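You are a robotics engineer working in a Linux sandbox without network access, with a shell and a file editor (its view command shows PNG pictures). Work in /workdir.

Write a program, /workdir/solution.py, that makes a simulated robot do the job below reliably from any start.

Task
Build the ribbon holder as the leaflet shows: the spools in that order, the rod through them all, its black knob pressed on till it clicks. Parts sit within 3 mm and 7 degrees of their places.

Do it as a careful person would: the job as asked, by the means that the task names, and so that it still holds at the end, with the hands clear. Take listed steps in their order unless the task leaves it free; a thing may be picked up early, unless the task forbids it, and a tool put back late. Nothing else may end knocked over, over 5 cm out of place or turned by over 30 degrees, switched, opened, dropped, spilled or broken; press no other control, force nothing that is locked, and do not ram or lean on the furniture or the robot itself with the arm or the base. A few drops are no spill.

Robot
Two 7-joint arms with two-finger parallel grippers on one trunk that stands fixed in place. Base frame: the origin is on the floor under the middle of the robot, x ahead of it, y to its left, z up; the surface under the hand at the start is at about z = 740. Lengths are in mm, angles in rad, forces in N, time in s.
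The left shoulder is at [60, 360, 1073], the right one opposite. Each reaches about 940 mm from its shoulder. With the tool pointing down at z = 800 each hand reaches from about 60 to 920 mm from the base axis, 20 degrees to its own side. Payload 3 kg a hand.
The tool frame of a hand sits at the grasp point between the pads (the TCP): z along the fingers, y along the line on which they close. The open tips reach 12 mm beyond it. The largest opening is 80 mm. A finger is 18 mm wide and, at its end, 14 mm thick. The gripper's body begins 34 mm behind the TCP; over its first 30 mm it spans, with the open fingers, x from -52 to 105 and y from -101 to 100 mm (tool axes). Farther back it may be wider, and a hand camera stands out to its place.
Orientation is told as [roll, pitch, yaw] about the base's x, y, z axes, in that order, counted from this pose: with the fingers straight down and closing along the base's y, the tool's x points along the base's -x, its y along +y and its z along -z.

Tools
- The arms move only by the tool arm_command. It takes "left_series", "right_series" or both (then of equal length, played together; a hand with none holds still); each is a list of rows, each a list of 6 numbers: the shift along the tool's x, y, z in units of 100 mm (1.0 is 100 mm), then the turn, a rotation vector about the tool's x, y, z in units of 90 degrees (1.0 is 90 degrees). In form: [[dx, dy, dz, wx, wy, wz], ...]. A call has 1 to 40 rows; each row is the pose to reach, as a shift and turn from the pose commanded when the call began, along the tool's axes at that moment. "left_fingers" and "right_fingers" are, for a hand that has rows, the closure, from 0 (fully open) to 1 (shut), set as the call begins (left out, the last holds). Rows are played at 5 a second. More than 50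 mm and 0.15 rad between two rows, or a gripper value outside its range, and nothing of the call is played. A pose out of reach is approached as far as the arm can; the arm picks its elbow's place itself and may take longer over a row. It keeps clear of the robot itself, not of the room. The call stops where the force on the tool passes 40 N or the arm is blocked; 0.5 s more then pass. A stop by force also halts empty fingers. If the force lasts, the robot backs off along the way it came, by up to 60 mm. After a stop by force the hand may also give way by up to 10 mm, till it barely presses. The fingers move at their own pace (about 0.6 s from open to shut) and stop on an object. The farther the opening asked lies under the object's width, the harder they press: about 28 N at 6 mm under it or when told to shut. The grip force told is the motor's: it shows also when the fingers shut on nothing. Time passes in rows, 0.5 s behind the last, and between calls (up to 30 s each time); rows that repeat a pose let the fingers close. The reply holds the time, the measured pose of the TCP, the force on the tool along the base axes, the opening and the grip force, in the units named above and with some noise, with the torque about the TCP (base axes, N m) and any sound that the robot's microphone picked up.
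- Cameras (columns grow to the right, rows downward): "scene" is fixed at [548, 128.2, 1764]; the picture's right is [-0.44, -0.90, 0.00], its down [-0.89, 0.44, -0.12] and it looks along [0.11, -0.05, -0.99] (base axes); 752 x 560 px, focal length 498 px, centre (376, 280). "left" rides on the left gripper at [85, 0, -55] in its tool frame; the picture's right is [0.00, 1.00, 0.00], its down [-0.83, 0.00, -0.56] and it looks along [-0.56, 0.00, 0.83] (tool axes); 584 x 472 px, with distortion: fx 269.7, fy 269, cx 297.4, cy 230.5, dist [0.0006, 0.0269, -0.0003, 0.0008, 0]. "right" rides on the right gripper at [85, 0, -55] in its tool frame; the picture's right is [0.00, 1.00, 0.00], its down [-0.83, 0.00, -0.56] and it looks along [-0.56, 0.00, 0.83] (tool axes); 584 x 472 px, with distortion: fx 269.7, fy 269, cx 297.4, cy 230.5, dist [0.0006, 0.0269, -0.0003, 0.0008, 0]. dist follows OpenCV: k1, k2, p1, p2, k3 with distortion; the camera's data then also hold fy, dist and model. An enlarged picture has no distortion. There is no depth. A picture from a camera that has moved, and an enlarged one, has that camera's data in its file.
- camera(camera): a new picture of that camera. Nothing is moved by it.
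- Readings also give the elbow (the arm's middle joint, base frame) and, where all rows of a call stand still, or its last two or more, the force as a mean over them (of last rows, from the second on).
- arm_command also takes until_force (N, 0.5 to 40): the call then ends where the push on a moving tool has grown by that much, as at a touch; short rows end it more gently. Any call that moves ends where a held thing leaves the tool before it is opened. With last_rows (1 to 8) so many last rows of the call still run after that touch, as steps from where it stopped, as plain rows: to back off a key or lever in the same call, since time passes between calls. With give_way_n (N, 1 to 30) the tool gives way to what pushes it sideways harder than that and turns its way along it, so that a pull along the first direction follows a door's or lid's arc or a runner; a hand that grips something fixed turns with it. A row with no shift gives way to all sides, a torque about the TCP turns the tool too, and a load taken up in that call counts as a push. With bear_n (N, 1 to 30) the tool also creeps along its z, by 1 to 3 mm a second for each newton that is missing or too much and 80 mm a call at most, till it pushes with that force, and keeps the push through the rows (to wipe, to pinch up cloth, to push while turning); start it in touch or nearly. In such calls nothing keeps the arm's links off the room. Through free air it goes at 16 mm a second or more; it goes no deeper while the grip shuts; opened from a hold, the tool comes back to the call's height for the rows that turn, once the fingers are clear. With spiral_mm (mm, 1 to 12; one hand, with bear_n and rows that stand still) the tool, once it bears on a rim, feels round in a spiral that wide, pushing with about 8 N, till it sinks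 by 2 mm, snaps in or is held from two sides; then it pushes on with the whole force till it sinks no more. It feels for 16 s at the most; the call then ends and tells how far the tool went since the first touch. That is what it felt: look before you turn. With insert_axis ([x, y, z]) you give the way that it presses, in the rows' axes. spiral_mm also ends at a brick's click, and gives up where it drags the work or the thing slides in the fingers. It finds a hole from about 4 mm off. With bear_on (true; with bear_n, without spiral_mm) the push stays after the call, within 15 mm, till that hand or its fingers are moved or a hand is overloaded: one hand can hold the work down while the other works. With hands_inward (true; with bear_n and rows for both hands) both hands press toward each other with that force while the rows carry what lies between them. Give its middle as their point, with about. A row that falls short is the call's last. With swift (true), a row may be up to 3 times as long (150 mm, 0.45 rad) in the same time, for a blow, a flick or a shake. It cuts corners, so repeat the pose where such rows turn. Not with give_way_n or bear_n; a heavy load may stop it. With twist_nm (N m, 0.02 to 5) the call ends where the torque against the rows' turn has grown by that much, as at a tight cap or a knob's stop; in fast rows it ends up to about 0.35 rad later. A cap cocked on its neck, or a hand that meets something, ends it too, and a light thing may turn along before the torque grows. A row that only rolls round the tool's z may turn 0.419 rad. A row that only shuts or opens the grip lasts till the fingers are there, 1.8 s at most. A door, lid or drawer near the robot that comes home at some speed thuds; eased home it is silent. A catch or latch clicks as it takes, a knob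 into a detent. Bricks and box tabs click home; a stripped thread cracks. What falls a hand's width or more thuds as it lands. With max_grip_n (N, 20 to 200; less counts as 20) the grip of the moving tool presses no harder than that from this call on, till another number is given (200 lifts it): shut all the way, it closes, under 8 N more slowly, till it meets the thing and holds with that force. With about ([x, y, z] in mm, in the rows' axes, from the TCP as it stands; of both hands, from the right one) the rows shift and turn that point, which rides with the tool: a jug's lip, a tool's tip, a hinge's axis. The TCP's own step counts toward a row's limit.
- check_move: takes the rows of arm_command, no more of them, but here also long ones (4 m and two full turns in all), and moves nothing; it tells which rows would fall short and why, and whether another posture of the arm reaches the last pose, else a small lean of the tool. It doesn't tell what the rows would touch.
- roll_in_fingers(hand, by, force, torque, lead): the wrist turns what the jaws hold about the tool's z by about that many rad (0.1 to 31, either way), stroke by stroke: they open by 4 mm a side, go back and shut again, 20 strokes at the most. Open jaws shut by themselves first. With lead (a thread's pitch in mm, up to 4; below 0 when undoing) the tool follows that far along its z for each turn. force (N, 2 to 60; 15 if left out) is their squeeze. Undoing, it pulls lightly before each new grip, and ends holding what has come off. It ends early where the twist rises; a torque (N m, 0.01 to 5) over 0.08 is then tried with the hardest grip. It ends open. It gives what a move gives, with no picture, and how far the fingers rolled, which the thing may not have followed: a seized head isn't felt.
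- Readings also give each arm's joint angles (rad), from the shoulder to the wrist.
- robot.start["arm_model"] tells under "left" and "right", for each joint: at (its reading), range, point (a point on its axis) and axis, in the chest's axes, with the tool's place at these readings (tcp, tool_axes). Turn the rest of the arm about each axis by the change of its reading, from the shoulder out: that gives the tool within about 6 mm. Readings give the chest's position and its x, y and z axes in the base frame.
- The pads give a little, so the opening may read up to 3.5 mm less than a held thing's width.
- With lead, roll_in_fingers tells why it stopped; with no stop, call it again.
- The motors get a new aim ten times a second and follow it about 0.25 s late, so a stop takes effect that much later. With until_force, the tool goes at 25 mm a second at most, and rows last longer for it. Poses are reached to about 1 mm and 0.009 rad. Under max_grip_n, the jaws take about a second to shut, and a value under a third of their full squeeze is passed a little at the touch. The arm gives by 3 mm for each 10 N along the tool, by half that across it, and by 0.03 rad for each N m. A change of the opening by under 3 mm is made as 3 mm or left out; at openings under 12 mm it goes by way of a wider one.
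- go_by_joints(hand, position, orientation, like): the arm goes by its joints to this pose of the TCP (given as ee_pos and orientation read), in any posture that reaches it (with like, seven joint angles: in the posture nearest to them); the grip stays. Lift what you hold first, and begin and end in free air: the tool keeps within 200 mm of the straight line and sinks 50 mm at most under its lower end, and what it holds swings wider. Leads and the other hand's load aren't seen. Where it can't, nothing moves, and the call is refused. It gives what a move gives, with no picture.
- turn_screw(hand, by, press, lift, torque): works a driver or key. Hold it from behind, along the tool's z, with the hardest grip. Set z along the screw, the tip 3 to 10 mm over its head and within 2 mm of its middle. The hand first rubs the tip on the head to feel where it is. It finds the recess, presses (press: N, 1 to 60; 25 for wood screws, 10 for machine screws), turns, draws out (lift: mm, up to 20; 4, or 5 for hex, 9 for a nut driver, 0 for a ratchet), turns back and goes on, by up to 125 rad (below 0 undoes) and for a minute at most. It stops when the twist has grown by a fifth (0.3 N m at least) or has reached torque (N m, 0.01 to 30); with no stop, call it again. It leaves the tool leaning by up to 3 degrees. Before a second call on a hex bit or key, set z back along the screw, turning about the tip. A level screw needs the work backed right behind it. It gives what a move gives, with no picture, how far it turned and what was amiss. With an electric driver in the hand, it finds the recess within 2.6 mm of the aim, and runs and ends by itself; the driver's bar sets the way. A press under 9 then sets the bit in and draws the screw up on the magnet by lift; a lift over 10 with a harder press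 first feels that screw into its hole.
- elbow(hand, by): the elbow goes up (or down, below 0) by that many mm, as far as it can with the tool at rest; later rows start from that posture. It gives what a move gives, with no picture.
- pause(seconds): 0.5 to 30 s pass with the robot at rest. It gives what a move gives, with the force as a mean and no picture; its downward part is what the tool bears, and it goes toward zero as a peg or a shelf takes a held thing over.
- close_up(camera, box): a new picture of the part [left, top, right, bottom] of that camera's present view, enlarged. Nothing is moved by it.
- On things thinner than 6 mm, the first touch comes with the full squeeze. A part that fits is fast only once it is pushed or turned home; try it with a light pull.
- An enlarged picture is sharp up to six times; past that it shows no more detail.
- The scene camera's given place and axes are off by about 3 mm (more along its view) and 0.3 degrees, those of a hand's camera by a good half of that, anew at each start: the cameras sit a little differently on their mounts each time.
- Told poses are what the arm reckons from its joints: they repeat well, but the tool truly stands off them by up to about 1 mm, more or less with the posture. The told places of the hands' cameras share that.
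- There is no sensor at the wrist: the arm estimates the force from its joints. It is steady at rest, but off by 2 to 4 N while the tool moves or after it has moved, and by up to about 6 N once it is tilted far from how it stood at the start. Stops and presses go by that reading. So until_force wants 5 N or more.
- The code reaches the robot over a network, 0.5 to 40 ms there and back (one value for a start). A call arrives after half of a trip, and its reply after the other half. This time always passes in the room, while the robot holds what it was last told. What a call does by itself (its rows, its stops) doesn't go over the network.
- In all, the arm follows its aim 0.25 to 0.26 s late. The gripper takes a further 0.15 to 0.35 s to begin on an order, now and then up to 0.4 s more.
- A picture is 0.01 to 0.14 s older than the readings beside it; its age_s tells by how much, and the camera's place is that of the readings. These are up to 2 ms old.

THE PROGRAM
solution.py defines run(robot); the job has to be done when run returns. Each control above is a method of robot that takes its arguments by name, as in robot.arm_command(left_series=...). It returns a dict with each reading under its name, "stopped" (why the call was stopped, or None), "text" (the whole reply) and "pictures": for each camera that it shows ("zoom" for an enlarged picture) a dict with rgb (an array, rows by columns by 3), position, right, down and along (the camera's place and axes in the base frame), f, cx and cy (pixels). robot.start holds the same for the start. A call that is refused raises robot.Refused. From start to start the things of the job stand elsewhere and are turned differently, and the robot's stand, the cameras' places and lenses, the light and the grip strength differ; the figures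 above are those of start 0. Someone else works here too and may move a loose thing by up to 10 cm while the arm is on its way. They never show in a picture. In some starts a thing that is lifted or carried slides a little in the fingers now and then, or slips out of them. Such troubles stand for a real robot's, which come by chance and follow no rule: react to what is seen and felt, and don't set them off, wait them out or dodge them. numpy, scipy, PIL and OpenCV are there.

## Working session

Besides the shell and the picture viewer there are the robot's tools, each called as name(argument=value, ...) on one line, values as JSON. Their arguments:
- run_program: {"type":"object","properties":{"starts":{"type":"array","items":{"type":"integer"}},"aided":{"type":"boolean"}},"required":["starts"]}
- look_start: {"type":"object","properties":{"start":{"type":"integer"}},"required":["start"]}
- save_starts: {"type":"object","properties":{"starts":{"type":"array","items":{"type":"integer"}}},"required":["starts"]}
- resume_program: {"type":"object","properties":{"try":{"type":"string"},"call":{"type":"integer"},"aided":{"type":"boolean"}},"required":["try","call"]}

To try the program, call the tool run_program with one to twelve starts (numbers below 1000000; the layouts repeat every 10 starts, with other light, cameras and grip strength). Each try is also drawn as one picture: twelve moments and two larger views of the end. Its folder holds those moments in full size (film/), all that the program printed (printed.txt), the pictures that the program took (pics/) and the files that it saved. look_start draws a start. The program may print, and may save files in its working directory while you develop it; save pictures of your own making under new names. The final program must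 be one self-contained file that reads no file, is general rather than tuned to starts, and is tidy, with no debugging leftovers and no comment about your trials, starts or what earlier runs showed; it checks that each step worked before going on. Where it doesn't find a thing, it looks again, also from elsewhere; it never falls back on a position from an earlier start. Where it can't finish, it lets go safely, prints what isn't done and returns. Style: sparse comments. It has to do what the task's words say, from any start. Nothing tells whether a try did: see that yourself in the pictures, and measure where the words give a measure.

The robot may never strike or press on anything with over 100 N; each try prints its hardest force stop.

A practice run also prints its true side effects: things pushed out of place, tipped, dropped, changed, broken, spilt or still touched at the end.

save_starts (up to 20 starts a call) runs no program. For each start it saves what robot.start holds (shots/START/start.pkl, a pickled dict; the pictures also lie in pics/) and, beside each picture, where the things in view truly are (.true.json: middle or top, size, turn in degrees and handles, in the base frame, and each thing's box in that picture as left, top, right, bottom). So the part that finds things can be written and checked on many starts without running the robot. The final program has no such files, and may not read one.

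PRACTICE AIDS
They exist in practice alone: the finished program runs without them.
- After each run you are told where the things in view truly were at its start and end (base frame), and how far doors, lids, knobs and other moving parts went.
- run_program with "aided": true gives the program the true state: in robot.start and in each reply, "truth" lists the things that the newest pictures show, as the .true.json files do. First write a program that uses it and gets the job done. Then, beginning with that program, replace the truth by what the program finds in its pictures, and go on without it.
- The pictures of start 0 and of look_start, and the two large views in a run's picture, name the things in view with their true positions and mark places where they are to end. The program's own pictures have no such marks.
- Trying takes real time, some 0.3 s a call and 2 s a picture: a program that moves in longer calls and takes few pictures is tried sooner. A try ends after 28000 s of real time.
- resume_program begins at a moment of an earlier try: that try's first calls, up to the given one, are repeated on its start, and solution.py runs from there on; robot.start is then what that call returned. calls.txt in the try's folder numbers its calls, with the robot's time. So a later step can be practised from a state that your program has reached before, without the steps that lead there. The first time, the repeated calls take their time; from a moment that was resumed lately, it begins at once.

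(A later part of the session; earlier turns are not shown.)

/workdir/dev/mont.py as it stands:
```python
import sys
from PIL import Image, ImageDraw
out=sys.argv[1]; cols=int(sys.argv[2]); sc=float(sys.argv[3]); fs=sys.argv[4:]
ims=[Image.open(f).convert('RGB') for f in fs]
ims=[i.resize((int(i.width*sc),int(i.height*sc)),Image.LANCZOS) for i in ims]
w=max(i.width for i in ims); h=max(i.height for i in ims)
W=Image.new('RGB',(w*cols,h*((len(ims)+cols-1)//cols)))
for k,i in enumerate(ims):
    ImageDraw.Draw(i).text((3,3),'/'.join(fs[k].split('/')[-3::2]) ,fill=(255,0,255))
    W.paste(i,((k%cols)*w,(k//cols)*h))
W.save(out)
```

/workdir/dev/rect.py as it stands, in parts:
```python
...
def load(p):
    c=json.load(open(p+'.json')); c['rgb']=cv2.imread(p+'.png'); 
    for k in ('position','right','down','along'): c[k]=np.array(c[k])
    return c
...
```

```bash
cd /workdir; cat dev/build.sh; cat dev/dbg.py; cat dev/src/10_geometry.py
```

```text
#!/bin/bash
# build.sh [final | extra.py]
cd /workdir
if [ "$1" = final ]; then cat dev/src/*.py > solution.py; else cat dev/src/*.py dev/hooks.py $1 > solution.py; fi
python3 -m py_compile solution.py && wc -l solution.py
import os, glob, json, pickle, sys, time
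_src=''.join(open(f).read() for f in sorted(glob.glob('/workdir/dev/src/*.py')))
open('/tmp/_all.py','w').write(_src)
exec(compile(_src,'/tmp/_all.py','exec'))
np.set_printoptions(precision=2,suppress=True,linewidth=160)
def loadpic(p):
    c=json.load(open(p+'.json')); c['rgb']=cv2.imread(p+'.png')[...,::-1].copy(); return c
def runview(run,n):
    d=glob.glob(f'/workdir/runs/{run:03d}_*')[0]
    p=glob.glob(f'{d}/pics/{n:03d}_*.png')[0][:-4]; c=loadpic(p)
    cam='scene' if c['position'][2]>1500 else ('left' if run==5 else 'right')
    return View(c,camera_pose(c),white_of(loadpic(f'{d}/pics/000_{cam}')['rgb']))
def draw(view,items,others=(),scale=1,gamma=.7):
    im=(255*(view.rgb[...,::-1]/255)**gamma).astype(np.uint8); im=cv2.resize(im,None,fx=scale,fy=scale,interpolation=cv2.INTER_CUBIC)
    for shape,T in items:
        P,N,o=shape.contour(apply(inv(T),view.eye)); P=apply(T,P)
        if not len(P): continue
        k=view.sees(P,others)
        for uv,oo in zip((view.project(P[k])+.5)*scale-.5,o[k]):
            cv2.circle(im,(int(uv[0]*16),int(uv[1]*16)),16,(255,0,255) if oo else (255,255,0),-1,cv2.LINE_AA,4)
    return im
def sheet(ims,cols,path='/tmp/a.png',sc=1):
    ims=[cv2.resize(i,None,fx=sc,fy=sc,interpolation=cv2.INTER_AREA) for i in ims]
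    h=max(i.shape[0] for i in ims); w=max(i.shape[1] for i in ims)
    W=np.zeros((h*((len(ims)+cols-1)//cols),w*cols,3),np.uint8)
    for k,i in enumerate(ims): W[k//cols*h:k//cols*h+i.shape[0],k%cols*w:k%cols*w+i.shape[1]]=i
    cv2.imwrite(path,W)
def pp(T): return '%s %s'%(T[:3,3],Rotation.from_matrix(T[:3,:3]).as_euler('xyz',degrees=True))
"""Builds the ribbon holder: base, end panels, spools, rod, knob and top rail."""
import cv2
import numpy as np
from scipy import ndimage
from scipy.spatial.transform import Rotation

TABLE = 740.0
X, Y, Z = np.eye(3)
DOWN = np.diag([-1.0, 1.0, -1.0])


class Trouble(Exception):
    """A step did not work and may be tried anew."""


# ---------------------------------------------------------------- poses

def norm(v):
    return np.linalg.norm(v, axis=-1)


def unit(v):
    v = np.asarray(v, float)
    return v / np.maximum(norm(v), 1e-9)[..., None]


def shift(x=0.0, y=0.0, z=0.0):
    T = np.eye(4)
    T[:3, 3] = x, y, z
    return T


def turn(axis, degrees):
    T = np.eye(4)
    T[:3, :3] = Rotation.from_rotvec(np.radians(degrees) * np.asarray(axis, float)).as_matrix()
    return T


def pose(position, axes):
    T = shift(*position)
    T[:3, :3] = axes[:3, :3]
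    return T


def inv(T):
    return np.linalg.inv(T)


def apply(T, points):
    return np.asarray(points, float) @ np.swapaxes(T[..., :3, :3], -1, -2) + (
        T[..., None, :3, 3] if T.ndim > 2 else T[:3, 3])


def rotvec(R):
    return Rotation.from_matrix(R[..., :3, :3]).as_rotvec()


def angle(a, b):
    return np.degrees(np.arccos(np.clip(np.sum(unit(a) * unit(b), -1), -1, 1)))


def heading(v):
    return np.degrees(np.arctan2(v[..., 1], v[..., 0]))


def wrap(degrees):
    return (degrees + 180) % 360 - 180


def tool(yaw=0.0, tilt=0.0):
    """Fingers down, then tilted about the closing line; above 0 the camera's side goes up."""
    return turn(Z, yaw) @ pose((0, 0, 0), DOWN) @ turn(Y, tilt)


def aligned(T, own, to):
    """T turned about its origin the shortest way, so that its direction `own` becomes `to`."""
    v = T[:3, :3] @ own
    return pose(T[:3, 3], turn(unit(np.cross(v, to)), angle(v, to)) @ T)


# ---------------------------------------------------------------- shapes

class Shape:
    """Boxes and drums (about z), with the edges that a camera sees on them."""

    def __init__(self, *colours):
        self.colours = colours
        self.boxes, self.drums, self.rims, self.sides = [], [], [], []
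        self.points, self.tangents = np.zeros((0, 3)), np.zeros((0, 3))

    def line(self, a, b):
        a, b = np.array(a, float), np.array(b, float)
        n = max(2, int(norm(b - a) / 3))
        t = (np.arange(n)[:, None] + 1) / (n + 1)
        self.points = np.vstack([self.points, a + t * (b - a)])
        self.tangents = np.vstack([self.tangents, np.tile(unit(b - a), (n, 1))])
        return self

    def frame(self, x, half_x, half_y, z):
        c = [(x + i * half_x, j * half_y, z) for i, j in ((1, 1), (-1, 1), (-1, -1), (1, -1))]
        for k in range(4):
            self.line(c[k - 1], c[k])
        return self

    def solid(self, lo, hi):
        self.boxes.append((np.array(lo, float), np.array(hi, float)))
        return self

    def box(self, x, half_x, half_y, half_z):
        self.solid((x - half_x, -half_y, -half_z), (x + half_x, half_y, half_z))
        half_x, half_y, half_z = half_x - BEVEL, half_y - BEVEL, half_z - BEVEL
        for i in (-1, 1):
            self.frame(x, half_x, half_y, i * half_z)
            for j in (-1, 1):
                self.line((x + i * half_x, j * half_y, -half_z), (x + i * half_x, j * half_y, half_z))
        return self

    def mortise(self, x, half_x, half_y, z, chamfer):
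        self.frame(x, half_x + chamfer, half_y + chamfer, z)
        return self.frame(x, half_x, half_y, z - np.sign(z) * chamfer)

    def ring(self, x, radius, z):
        a = np.linspace(0, 2 * np.pi, int(3 * radius) + 6, endpoint=False)
        out = np.stack([np.cos(a), np.sin(a), 0 * a], -1)
        self.points = np.vstack([self.points, out * radius + (x, 0, z)])
        self.tangents = np.vstack([self.tangents, np.cross(Z, out)])
        return self

    def drum(self, radius, z0, z1, round0=0.0, round1=0.0):
        self.drums.append((radius, z0 + round0 / 2, z1 - round1 / 2))
        self.sides.append((radius, z0 + round0, z1 - round1))
        for z, fillet, way in ((z0, round0, -1), (z1, round1, 1)):
            if fillet:
                self.drums.append((radius - fillet / 2, z0, z1))
                self.rims.append((radius - fillet, z - way * fillet, fillet, way))
        return self

    def hulls(self):
        """The corners of each convex piece."""
        a = np.linspace(0, 2 * np.pi, 16, endpoint=False)
        out = [np.array([(x, y, z) for x in (lo[0], hi[0]) for y in (lo[1], hi[1]) for z in (lo[2], hi[2])])
               for lo, hi in self.boxes]
        return out + [np.vstack([np.stack([r * np.cos(a), r * np.sin(a), 0 * a + z], -1) for z in ends])
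                      for r, *ends in self.drums]

    def corners(self):
        return np.vstack(self.hulls())

    def hit(self, eye, rays):
        """How far each unit ray runs before it meets the shape."""
        best = np.full(len(rays), np.inf)
        rays = np.where(np.abs(rays) < 1e-9, 1e-9, rays)
        spans = []
        for lo, hi in self.boxes:
            a, b = (lo - eye) / rays, (hi - eye) / rays
            spans.append((np.minimum(a, b).max(1), np.maximum(a, b).min(1)))
        for radius, z0, z1 in self.drums:
            flat = np.sum(rays[:, :2] ** 2, 1)
            middle = -(rays[:, :2] @ eye[..., :2].T if eye.ndim == 1 else np.sum(rays * eye * (X + Y), 1)) / flat
            square = middle ** 2 - (np.sum(eye[..., :2] ** 2, -1) - radius ** 2) / flat
            half = np.where(square > 0, np.sqrt(np.abs(square)), -1)
            a, b = (z0 - eye[..., 2]) / rays[:, 2], (z1 - eye[..., 2]) / rays[:, 2]
            spans.append((np.maximum(middle - half, np.minimum(a, b)), np.minimum(middle + half, np.maximum(a, b))))
        for enter, leave in spans:
            best = np.where((enter < leave) & (enter > 0), np.minimum(best, enter), best)
        return best

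    def contour(self, eye):
        """Edge points seen from `eye`, their normals, and which of them lie on the outline."""
        P = [self.points]
        N = [unit(np.cross(self.tangents, self.points - eye))]
        for radius, z, fillet, way in self.rims:
            a = np.linspace(0, 2 * np.pi, int(3 * radius) + 14, endpoint=False)
            out = np.stack([np.cos(a), np.sin(a), 0 * a], -1)
            p = out * radius + z * Z
            n = unit(np.cross(np.cross(Z, out), p - eye))
            n *= np.sign(np.sum(n * out, 1) + 1e-9)[:, None]
            keep = (n[:, 2] * way > 0) | (fillet < 1)
            P.append((p + fillet * np.where((n[:, 2] * way > 0)[:, None], n, (out + way * Z) * 0.7))[keep])
            N.append(n[keep])
        for radius, z0, z1 in self.sides:
            if norm(eye[:2]) > radius:
                z = np.linspace(z0, z1, int((z1 - z0) / 2.5) + 3)[1:-1, None]
                for s in (-1, 1):
                    a = np.arctan2(eye[1], eye[0]) + s * np.arccos(radius / norm(eye[:2]))
                    out = np.array([np.cos(a), np.sin(a), 0])
                    P.append(out * radius + z * Z)
                    N.append(np.tile(out, (len(z), 1)))
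        P, N = np.vstack(P), np.vstack(N)
        seen = self.hit(eye, unit(P - eye)) > norm(P - eye) - 2.5
        P, N = P[seen], N[seen]
        ahead, behind = (np.isinf(self.hit(eye, unit(P + s * N - eye))) for s in (1.0, -1.0))
        return P, np.where((behind & ~ahead)[:, None], -N, N), ahead ^ behind


BEVEL = 0.1
PITCH, SLOT, AXIS = 29.0, 83.5, 27.2
SPOOL_COLOURS = ("red", "yellow", "green", "blue", "pink")


def make_shapes():
    base = Shape("wood", "yellow").box(0, 104, 46, 11).line((-100, -32, 11), (100, -32, 11))
    for k in range(-2, 3):
        base.mortise(k * PITCH, 11.5, 18, 11, 1.2)
    panel = Shape("white").box(-6, 40, 24, 6).box(40, 6, 10, 6)
    rail = Shape("wood").box(0, 100, 17, 6)
    for s in (-1, 1):
        base.mortise(s * SLOT, 6.2, 24.2, 11, 1.2)
        panel.ring(-15.8, 5.9, 6 * s).ring(-15.8, 4.4, 4.5 * s)
        for side in (-6, 6):
            rail.mortise(s * SLOT, 6.4, 10.4, side, 1.5)
    shapes = {"base": base, "panel": panel, "rail": rail,
              "rod": Shape("rod").drum(11, -9, 9, 4.0, 0.6).drum(4, 9, 202, 0, 1.5),
              "knob": Shape("black").drum(11, -10, 10, 0.6, 3.5)}
    for colour in SPOOL_COLOURS:
        spool = Shape(colour).drum(25, -11, -9.4, 0.5, 0.5).drum(25, 9.4, 11, 0.5, 0.5).drum(24, -9.4, 9.4)
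        for s in (-11, 11):
            spool.ring(0, 13.5, s).ring(0, 8.2, s)
        shapes[colour] = spool
    return shapes


SHAPES = make_shapes()


def hand_shape(opening):
    hand = Shape().solid((-21, -102, -112), (21, 102, -34)).solid((-53, -17, -82), (-27, 17, -44))
    hand.drums.append((48, -290, -110))
    for s in (-1, 1):
        for x, y0, y1, z0, z1 in ((10, -0.7, 16, -7, 13), (11, 7, 22, -15, -5), (12, 10, 27, -34, -14)):
            y = sorted((s * (opening / 2 + y0), s * (opening / 2 + y1)))
            hand.solid((-x, y[0], z0), (x, y[1], z1))
    return hand
```

```bash
cd /workdir; cat dev/src/20_vision.py; cat dev/src/30_arm.py; ls dev dev/src runs
```

```text
# ---------------------------------------------------------------- seeing

# log(red / green) and log(blue / green) from white, and log(green) from the table's
COLOURS = {"table": (-0.19, -0.13, 0.0), "wood": (0.15, -0.30, 0.33), "board": (0.25, -0.24, -0.23),
           "rod": (0.30, -0.42, -0.1), "white": (0.0, 0.0, 0.58), "black": (0.0, 0.03, -0.8),
           "red": (1.15, 0.0, -0.8), "yellow": (0.19, -1.2, 0.3), "green": (-0.68, -0.64, 0.0),
           "blue": (-0.5, 0.64, -0.35), "pink": (0.63, 0.32, -0.1)}


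def log_colour(rgb):
    L = np.log(np.asarray(rgb, np.float32) + 4)
    return np.stack([L[..., 0] - L[..., 1], L[..., 2] - L[..., 1], L[..., 1]], -1)


def white_of(rgb):
    """A camera's colour cast and brightness, from the green table in its picture."""
    F = log_colour(cv2.GaussianBlur(rgb, (0, 0), 1.5)).reshape(-1, 3)
    green = (F[:, 0] < -0.05) & (F[:, 0] > -0.35) & (F[:, 1] < -0.04) & (F[:, 1] > -0.4) & (F[:, 2] > 3.7)
    if green.mean() < 0.03:
        raise Trouble("the table is not in view")
    return np.median(F[green], 0) - np.float32(COLOURS["table"])


def misfit(F, name, by_brightness=False):
    """Squared distance of colours from a named one, in spreads."""
    a, b, light = COLOURS[name]
    size = np.hypot(a, b)
    along = np.array([a, b]) / size if size > 0.1 else np.array([1.0, 0.0])
    da, db = F[..., 0] - a, F[..., 1] - b
    far = ((da * along[0] + db * along[1]) / (0.06 + 0.27 * size)) ** 2
    far += ((db * along[0] - da * along[1]) / (0.06 + 0.12 * size)) ** 2
    dl = F[..., 2] - light
    if name == "black":
        return far * 0.4 + (np.maximum(dl, 0) / 0.35) ** 2
    if by_brightness:
        return far + (dl / (0.2 + 0.4 * max(size - 0.4, 0) ** 0.5)) ** 2
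    return far + (np.minimum(dl + 1.0, 0) / 0.3) ** 2 * (name == "white")


class View:
    """A picture with its camera's pose and the robot's parts that may hide things in it."""

    def __init__(self, picture, T, white, blockers=()):
        self.rgb = picture["rgb"].astype(np.float32)
        self.f, self.fy = picture["f"], picture.get("fy", picture["f"])
        self.cx, self.cy, self.dist = picture["cx"], picture["cy"], picture.get("dist")
        self.T, self.white, self.blockers = T, white, list(blockers)
        self.blurred, self.classes = {}, None

    @property
    def eye(self):
        return self.T[:3, 3]

    def project(self, points):
        d = (points - self.eye) @ self.T[:3, :3]
        depth = np.maximum(d[..., 2], 1e-3)
        x, y = np.clip(d[..., 0] / depth, -9, 9), np.clip(d[..., 1] / depth, -9, 9)
        if self.dist is not None:
            k1, k2, p1, p2, k3 = self.dist
            r = np.minimum(x * x + y * y, 3)
            g = 1 + k1 * r + k2 * r * r + k3 * r ** 3
            x, y = x * g + 2 * p1 * x * y + p2 * (r + 2 * x * x), y * g + p1 * (r + 2 * y * y) + 2 * p2 * x * y
        return np.stack([self.cx - 0.5 + self.f * x, self.cy - 0.5 + self.fy * y], -1).astype(np.float32)

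    def sees(self, points, others=(), margin=3):
        uv = self.project(points)
        ok = np.all((uv > margin) & (uv < np.array(self.rgb.shape[1::-1]) - 1 - margin), -1)
        for shape, T in self.blockers + list(others):
            local = apply(inv(T), np.vstack([self.eye, points]))
            ok &= shape.hit(local[0], unit(local[1:] - local[0])) > norm(points - self.eye) - 2.5
        return ok

    def sample(self, points, image=None):
        uv = self.project(points)
        return cv2.remap(self.rgb if image is None else image, uv[..., 0], uv[..., 1], cv2.INTER_LINEAR,
                         borderMode=cv2.BORDER_REPLICATE)

    def smooth(self, pixels):
        key = round(2 * np.log2(max(pixels, 0.7)))
        if key not in self.blurred:
            self.blurred[key] = cv2.GaussianBlur(self.rgb, (0, 0), 2 ** (key / 2))
        return self.blurred[key]

    def colour(self, rgb):
        return log_colour(rgb) - self.white

    def chance(self, *names):
        """For each pixel, how likely it shows one of these colours."""
        if self.classes is None:
            F = self.colour(self.smooth(0.7))
            odds = {name: np.exp(-0.5 * misfit(F, name, True)) for name in COLOURS}
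            total = sum(odds.values()) + 0.003
            self.classes = {name: (p / total).astype(np.float32) for name, p in odds.items()}
        return sum(self.classes[name] for name in names)

    def edges(self, shape, T, span, others):
        """For each contour point: the offsets of the strongest picture edges near it, and their weights."""
        P, N, outer = shape.contour(apply(inv(T), self.eye))
        P, N = apply(T, P), N @ T[:3, :3].T
        keep = self.sees(P, others) & self.sees(P + N, others) & self.sees(P - N, others)
        P, N, outer = P[keep], N[keep], outer[keep]
        if not len(P):
            return P, N, np.zeros((0, 4)), np.zeros((0, 4)), outer, np.zeros(0)
        pixel = float(np.median((P - self.eye) @ self.T[:3, 2])) / self.f
        step = max(0.6 * pixel, span / 24)
        side = int(np.ceil(max(3.0 * pixel, 2.5 * step, 0.6) / step))
        count = int(span / step) + side + 2
        s = np.arange(-count, count + 1) * step
        along = unit(np.cross(N, P - self.eye))
        image = self.smooth(step / pixel)
        rgb = sum(self.sample(P[:, None] + N[:, None] * s[:, None] + k * along[:, None], image)
                  for k in (-0.9, -0.45, 0, 0.45, 0.9)) / 5
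        slope = norm(rgb[:, 2:] - rgb[:, :-2])
        level = ndimage.uniform_filter1d(norm(rgb), 2 * side + 1, axis=1)[:, 1:-1] + 25
        inner = slice(side, slope.shape[1] - side)
        g, before, after = (np.roll(slope, k, 1)[:, inner] for k in (0, 1, -1))
        offset = s[1:-1][inner] + step * np.clip(0.5 * (before - after) / np.minimum(before + after - 2 * g, -1e-6), -1, 1)
        contrast = (norm(rgb[:, 2 * side:] - rgb[:, :-2 * side])[:, 1:-1] + g * side) / 2 / level[:, inner]
        F = self.colour(rgb)
        own = np.max([np.exp(-0.5 * misfit(F, name) / 2) for name in shape.colours], 0)[:, 1:-1]
        inside, outside = own[:, :-2 * side], own[:, 2 * side:]
        gate = np.where(outer[:, None], (0.1 + 0.9 * inside) * (1 - 0.5 * outside),
                        0.1 + 0.9 * np.maximum(inside, outside))
        weight = ((g >= before) & (g > after)) * gate * contrast ** 2 / (contrast ** 2 + 0.1 ** 2)
        top = np.argsort(-weight, 1)[:, :4]
        return (P, N, np.take_along_axis(offset, top, 1), np.take_along_axis(weight, top, 1), outer,
                np.full(len(P), pixel))


def fit(pieces, prior, views, spread, others=(), reach=8.0, axes=np.eye(3), start=None):
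    """The pose at which the pieces' edges lie on the pictures' edges, and the share of them that does.

    `spread` is the doubt of `prior`: three shifts (mm) and three turns (degrees) along `axes`.
    """
    both = np.kron(np.eye(2), axes)
    stiffness = both @ np.diag(1 / np.r_[spread[:3], np.radians(spread[3:])] ** 2) @ both.T
    T = prior if start is None else start
    stages = [(s, s / 3) for s in (16, 11, 8, 5.5, 4, 2.7) if s <= reach] + [(2, 0.6), (1.6, 0.4), (1.6, 0.3)]
    for span, blur in stages:
        found = []
        for view in views:
            for k, (shape, local) in enumerate(pieces):
                rest = [(s, T @ m) for j, (s, m) in enumerate(pieces) if j != k]
                found.append(view.edges(shape, T @ local, span, list(others) + rest))
        P, N, offset, weight, outer, pixel = (np.concatenate(v) for v in zip(*found))
        if len(P) < 8:
            return prior, 0.0
        J = np.hstack([N, np.cross(P - T[:3, 3], N)])
        away = np.r_[T[:3, 3] - prior[:3, 3], rotvec(T @ inv(prior))]
        x = np.zeros(6)
        for width in blur * np.array([1.3, 1.15, 1, 1, 0.85, 0.85, 0.7, 0.7]):
            width = np.hypot(width, 0.4 * pixel)
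            pull = weight * np.exp(-0.5 * ((offset - (J @ x)[:, None]) / width[:, None]) ** 2)
            total = pull.sum(1)
            trust = total / (total + 0.15) / (width + 0.5) ** 2
            target = (pull * offset).sum(1) / (total + 1e-9)
            x = np.linalg.solve(J.T @ (J * trust[:, None]) + stiffness, J.T @ (trust * target) - stiffness @ away)
        T = pose(T[:3, 3] + x[:3], turn(x[3:], np.degrees(1)) @ T)
    near = np.abs(offset - (J @ x)[:, None]) < 0.45 + 0.7 * pixel[:, None]
    matched = np.clip((weight * near).max(1) / 0.25, 0, 1)
    share = np.where(outer, 1.0, 0.4)
    return T, float(matched @ share / (share.sum() + 3))


def alone(shape):
    return [(shape, np.eye(4))]


def camera_pose(picture):
    axes = np.column_stack([picture["right"], picture["down"], picture["along"]])
    return pose(picture["position"], Rotation.from_matrix(axes).as_matrix())


MOUNT = pose((85, 0, -55), turn(Y, -34.2) @ turn(Z, 90))


def true_mount(picture, white, opening):
    """Where a hand's camera really sits, from the seams between its pads and fingers."""
    seams = Shape("black")
    for s in (-1, 1):
        for dz in (0.0, 1.0, 2.0):
            seams.line((9, s * (opening / 2 + 9.1), dz - 5), (9, s * (opening / 2 + 9.1), dz + 7))
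            seams.line((dz - 8, s * (opening / 2 + 7.6), -5.5), (dz + 7, s * (opening / 2 + 7.6), -5.5))
    view = View(picture, MOUNT, white)
    spread = np.array([2, 2, 2, 0.15, 0.15, 0.15])
    T, share = max((fit(alone(seams), np.eye(4), [view], spread, reach=4, start=shift(0, y, z))
                    for y in (-2, 0, 2) for z in (-3, 0, 3)), key=lambda f: f[1])
    return inv(T) @ MOUNT, share


# ---------------------------------------------------------------- the robot

UPPER_ARM, FOREARM, ELBOW_SET, WRIST_SET, HAND = 316.0, 384.0, 82.5, 88.0, 207.0


def spin(axis, radians):
    return Rotation.from_rotvec(np.multiply.outer(radians, axis)).as_matrix()


def between(a, b, t):
    return pose(a[:3, 3] + t * (b[:3, 3] - a[:3, 3]), turn(rotvec(b @ inv(a)), np.degrees(t)) @ a)


def gap(a, b):
    """Distance and angle between two poses."""
    return norm(a[:3, 3] - b[:3, 3]), np.degrees(norm(rotvec(a @ inv(b))))


class Arm:
    def __init__(self, rig, side):
        self.rig, self.side = rig, side
        self.outward = 1 if side == "left" else -1
        model = rig.reply["arm_model"][side]
        self.signs = np.where(np.arange(7) % 2, 1, -self.outward)
        self.limits = np.sort(np.array(model["range"]) * self.signs[:, None], 1)
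        self.shoulder = np.array(rig.reply["chest position"]) + model["point"][0]
        self.home = shift(300, 400 * self.outward, 1000) @ tool()
        self.mount, self.white = MOUNT, None
        self.load = None

    def read(self, name):
        return np.array(self.rig.reply[f"{self.side}_{name}"], float)

    @property
    def T(self):
        return pose(self.read("ee_pos"), Rotation.from_euler("xyz", self.read("orientation")).as_matrix() @ DOWN)

    @property
    def joints(self):
        return self.read("joint angles") * self.signs

    @property
    def opening(self):
        return float(self.read("gripper_width"))

    def blockers(self):
        """The hand and the links, as far as they hide things from cameras."""
        T, q = self.T, self.joints[6]
        wrist = apply(T, (WRIST_SET * np.cos(q), -WRIST_SET * np.sin(q), -HAND))
        out = [(hand_shape(self.opening), T)]
        for a, b in ((self.shoulder, self.read("elbow")), (self.read("elbow"), wrist)):
            link = Shape()
            link.drums.append((75, -60, norm(b - a) + 50))
            out.append((link, aligned(shift(*a), Z, b - a)))
        return out

    def postures(self, poses):
        """For each tool pose: the most comfortable joint angles and their cost (inf: out of reach)."""
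        lo, hi = self.limits.T.copy()
        lo[5] = 0.0
        q7 = np.arange(lo[6] + 0.12, hi[6] - 0.1, 0.035)
        x, y, z, p = (poses[:, :3, k] for k in range(4))
        x6 = x[:, None] * np.cos(q7)[:, None] - y[:, None] * np.sin(q7)[:, None]
        y6 = np.cross(z[:, None], x6)
        d = (p - HAND * z - self.shoulder)[:, None] + WRIST_SET * x6
        a, b = np.hypot(UPPER_ARM, ELBOW_SET), np.hypot(FOREARM, ELBOW_SET)
        q4 = np.arctan(ELBOW_SET / UPPER_ARM) + np.arctan(ELBOW_SET / FOREARM) + np.arccos(
            np.clip((norm(d) ** 2 - a * a - b * b) / (2 * a * b), -1, 1))
        ex = ELBOW_SET * (np.cos(q4) - 1) - UPPER_ARM * np.sin(q4)
        sin5 = -np.sum(d * y6, -1) / ex
        i, j = np.nonzero((norm(d) < a + b - 4) & (np.abs(sin5) < 1))
        cost, joints = np.full(len(poses), np.inf), np.zeros((len(poses), 7))
        if not len(i):
            return cost, joints
        q5 = np.arcsin(sin5[i, j])
        q5, i, j = np.r_[q5, np.sign(q5) * np.pi - q5], np.r_[i, i], np.r_[j, j]
        d, x6, y6, z, q4, ex = d[i, j], x6[i, j], y6[i, j], z[i], q4[i, j], ex[i, j]
        ez = ELBOW_SET * np.sin(q4) + UPPER_ARM * np.cos(q4) + FOREARM
        q6 = (np.arctan2(ex * np.cos(q5), ez) - np.arctan2(np.sum(d * x6, -1), np.sum(d * z, -1))) % (2 * np.pi)
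        R = np.stack([x6, y6, z], -1) @ spin(Y, -q6) @ spin(Z, -q5) @ spin(Y, -q4)
        way = np.sign(-R[:, 2, 0] + 1e-9)
        q = np.stack([np.arctan2(way * R[:, 1, 2], way * R[:, 0, 2]), way * np.arccos(np.clip(R[:, 2, 2], -1, 1)),
                      np.arctan2(way * R[:, 2, 1], -way * R[:, 2, 0]), q4, q5, q6, q7[j]], -1)
        level = unit(np.cross(Z, d))
        swing = -self.outward * np.degrees(np.arctan2(np.sum(R[:, :, 1] * np.cross(unit(d), level), -1),
                                                      np.sum(R[:, :, 1] * level, -1)))
        room = np.minimum(q - lo, hi - q)
        each = (np.sum((np.maximum(0.5 - room, 0) / 0.25) ** 2, -1) + ((swing - 5) / 35) ** 2
                + (np.maximum(norm(d) - 680, 0) / 22) ** 2 + (q5 / 2.5) ** 2)
        each[(room.min(-1) < 0.1) | (swing < -50) | (swing > 65)] = np.inf
        order = np.argsort(-each)
        cost[i[order]], joints[i[order]] = each[order], q[order]
        return cost, joints

    def rows(self, path):
        local = inv(self.T) @ np.array(path)
        return np.hstack([local[:, :3, 3] / 100, rotvec(local) / (np.pi / 2)]).tolist()

    def reaches(self, path):
        reply = self.rig.robot.check_move(**{f"{self.side}_series": self.rows(path)})
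        return not any("fall short" in key for key in reply)

    def command(self, path, opening=None, **options):
        options[f"{self.side}_series"] = self.rows(path)
        if opening is not None:
            options[f"{self.side}_fingers"] = float(np.clip(1 - opening / 80, 0, 1))
        return self.rig.call("arm_command", **options)

    def steps(self, waypoints, pace):
        path, last = [], self.T
        for T in waypoints:
            distance, turned = gap(last, T)
            n = int(max(1, np.ceil(distance / pace), np.ceil(turned / 7.5)))
            path += [between(last, T, (k + 1) / n) for k in range(n)]
            last = T
        return path

    def move(self, *waypoints, opening=None, pace=35.0):
        """Through free air; any stop or shortfall is trouble."""
        path = self.steps(waypoints, pace)
        while path:
            count = len(path) if len(path) <= 40 else 30
            turned = np.cumsum([gap(a, b)[1] for a, b in zip([self.T] + path, path[:count])])
            count = int(np.sum(turned < 165))
            reply = self.command(path[:count], opening)
            if reply["stopped"] or gap(self.T, path[count - 1])[0] > 8:
                raise Trouble(f"the {self.side} arm stopped on its way: {reply['stopped']}")
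            path, opening = path[count:], None

    def settle(self, T):
        """Moves to T, and takes out what the arm leaves over."""
        for _ in range(3):
            distance, turned = gap(self.T, T)
            if distance < 0.3 and turned < 0.15:
                break
            self.move(T, pace=20)

    def feel(self, T, force=8.0, pace=5.0):
        """Goes straight toward T until it meets something."""
        path = self.steps([T], max(pace, gap(self.T, T)[0] / 39))
        return self.command(path, until_force=force)

    def grip(self, opening):
        self.command([self.T], opening)

    def swing(self, T, joints):
        angles = Rotation.from_matrix(T[:3, :3] @ DOWN).as_euler("xyz")
        try:
            reply = self.rig.call("go_by_joints", hand=self.side, position=T[:3, 3].tolist(),
                                  orientation=angles.tolist(), like=(joints * self.signs).tolist())
        except self.rig.robot.Refused as why:
            raise Trouble(f"the {self.side} arm cannot change its posture: {why}")
        if reply["stopped"]:
            raise Trouble(f"the {self.side} arm stopped on its way: {reply['stopped']}")


class Rig:
    """The two arms and the three cameras."""

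    def __init__(self, robot):
        self.robot, self.reply = robot, dict(robot.start)
        self.left, self.right = self.arms = [Arm(self, "left"), Arm(self, "right")]
        self.lenses = dict(robot.start["pictures"])
        self.scene_T, self.scene_white = camera_pose(self.lenses["scene"]), None

    def call(self, name, **arguments):
        reply = getattr(self.robot, name)(**arguments)
        self.reply.update(reply)
        return reply

    def other(self, arm):
        return self.left if arm is self.right else self.right

    def view(self, arm=None, points=None):
        """A picture from an arm's camera, or the scene's; enlarged on `points` if given."""
        camera = arm.side if arm else "scene"
        T, white = (arm.T @ arm.mount, arm.white) if arm else (self.scene_T, self.scene_white)
        blockers = self.left.blockers() + self.right.blockers()
        if points is None:
            return View(self.call("camera", camera=camera)["pictures"][camera], T, white, blockers)
        size = np.array(self.lenses[camera]["rgb"].shape[1::-1])
        uv = np.clip(View(self.lenses[camera], T, white).project(points), 0, size)
        half = size / 2 * np.clip(np.max(np.ptp(uv, axis=0) / size), 1 / 6, 1)
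        middle = np.clip((uv.min(0) + uv.max(0)) / 2, half, size - half)
        box = np.round(np.r_[middle - half, middle + half]).astype(int).tolist()
        return View(self.call("close_up", camera=camera, box=box)["pictures"]["zoom"], T, white, blockers)
dev:
build.sh
dbg.py
exp_lib.py
hooks.py
mont.py
rect.py
src

dev/src:
10_geometry.py
20_vision.py
30_arm.py

runs:
002_start0
003_start0
004_start0
005_start0
006_start12
006_start4
006_start7
006_start8
```

View /tmp/a.png

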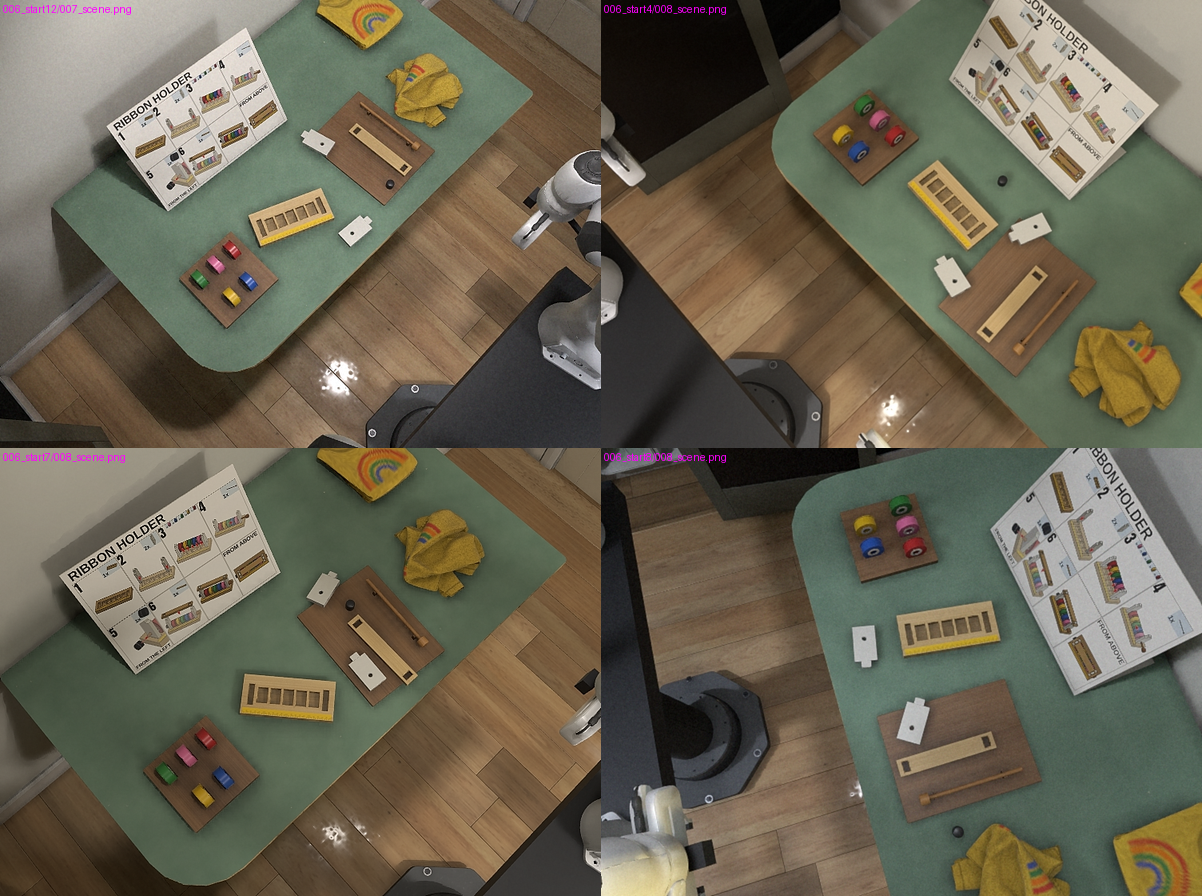

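```bash
cd /workdir; python3 - <<'E'
import json,glob
t=json.load(open('shots/0/pics/000_scene.true.json'))
print(type(t), t.keys() if isinstance(t,dict) else len(t))
for x in (t if isinstance(t,list) else t['things']): print(json.dumps(x)[:330])
E
cat /tmp/x.py; cat runs/006_start8/calls.txt | cut -c1-150; ls runs/006_start8/pics
```

```text
<class 'dict'> dict_keys(['time_s', 'things'])
{"name": "ribbon holder base", "centre": [733.0, 63.0, 751.0], "size": [208.0, 92.0, 22.0], "yaw": 51.0, "tilt": 0, "foot_top_z": [740.0, 762.0], "box": [310, 216, 419, 281]}
{"name": "satin ribbon spool", "centre": [795.0, 248.0, 771.0], "size": [50.0, 50.0, 22.0], "yaw": 38.0, "tilt": 90, "foot_top_z": [746.0, 796.0], "box": [258, 246, 279, 273]}
{"name": "satin ribbon spool", "centre": [705.0, 331.0, 771.0], "size": [50.0, 50.0, 22.0], "yaw": 38.0, "tilt": 90, "foot_top_z": [746.0, 796.0], "box": [239, 304, 261, 331]}
{"name": "satin ribbon spool", "centre": [795.0, 358.0, 771.0], "size": [50.0, 50.0, 22.0], "yaw": 38.0, "tilt": 90, "foot_top_z": [746.0, 796.0], "box": [208, 270, 230, 297]}
{"name": "satin ribbon spool", "centre": [705.0, 275.0, 771.0], "size": [50.0, 50.0, 22.0], "yaw": 38.0, "tilt": 90, "foot_top_z": [746.0, 796.0], "box": [265, 292, 286, 319]}
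{"name": "satin ribbon spool", "centre": [795.0, 303.0, 771.0], "size": [50.0, 50.0, 22.0], "yaw": 38.0, "tilt": 90, "foot_top_z": [746.0, 796.0], "box": [233, 258, 255, 285]}
{"name": "end panel", "centre": [600.0, 256.0, 746.0], "size": [92.0, 48.0, 12.0], "yaw": 88.0, "tilt": 0, "foot_top_z": [740.0, 752.0], "box": [285, 328, 334, 366]}
{"name": "end panel", "centre": [727.0, -127.0, 754.0], "size": [92.0, 48.0, 12.0], "yaw": 3.0, "tilt": 0, "foot_top_z": [748.0, 760.0], "box": [430, 189, 469, 235]}
{"name": "spool rod", "centre": [751.0, -270.0, 764.0], "size": [22.0, 22.0, 211.0], "yaw": -90.0, "tilt": 90, "foot_top_z": [751.0, 776.0], "box": [479, 125, 533, 216]}
{"name": "top rail", "centre": [723.0, -200.0, 754.0], "size": [200.0, 34.0, 12.0], "yaw": 0.0, "tilt": 0, "foot_top_z": [748.0, 760.0], "box": [450, 152, 510, 243]}
{"name": "rod knob", "centre": [897.0, 101.0, 750.0], "size": [22.0, 22.0, 20.0], "yaw": -15.0, "tilt": 0, "foot_top_z": [740.0, 760.0], "box": [308, 181, 320, 194]}
{"name": "holder parts board", "centre": [750.0, -195.0, 752.0], "size": [220.0, 280.0, 24.0], "yaw": -90.0, "tilt": 0, "foot_top_z": [740.0, 764.0], "box": [395, 110, 548, 270]}
{"name": "reel board", "centre": [750.0, 303.0, 747.0], "size": [180.0, 180.0, 15.0], "yaw": -90.0, "tilt": 0, "foot_top_z": [740.0, 755.0], "box": [197, 234, 315, 352]}
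{"name": "yellow t-shirt", "centre": [772.0, -473.0, 762.0], "corners": [[779.0, -358.0, 760.0], [667.0, -401.0, 755.0], [690.0, -550.0, 742.0], [852.0, -532.0, 750.0]], "top_z": 810.0, "own_corners": [[721.0, -480.0, 745.0], [740.0, -471.0, 742.0], [810.0, -530.0, 741.0], [688.0, -395.0, 741.0]], "lies_open": 0.22, "neck": [820
def run(robot):
    import pickle
    rig=Rig(robot)
    for a in rig.arms:
        print(a.reaches([a.home]), robot.check_move(**{a.side+'_series':a.rows([a.home])})['text'])
        a.move(a.home,pace=45)
    v=rig.view()
    vs=[v]
    for y in (-430,-130,170):
        vs.append(rig.view(None,np.array([[540,y-190,740],[1000,y+190,740],[540,y+190,740],[1000,y-190,740.]])))
    print(rig.left.joints,rig.right.joints)
    pickle.dump(rig.reply,open('reply.pkl','wb'))
1 0.1 s check_move
2 0.1 s check_move
3 3.4 s arm_command
4 3.4 s check_move
5 3.4 s check_move
6 6.1 s arm_command
7 6.1 s camera
8 6.1 s close_up
9 6.1 s close_up
10 6.2 s close_up
000_left.json
000_left.png
000_right.json
000_right.png
000_scene.json
000_scene.png
008_scene.json
008_scene.png
009_zoom.json
009_zoom.png
010_zoom.json
010_zoom.png
011_zoom.json
011_zoom.png
```

```bash
cd /workdir; python3 dev/mont.py /tmp/a.png 4 0.5 shots/{0,1,2,3,4,5,6,7,8,9}/pics/000_scene.png
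```

```text
(no output)
```

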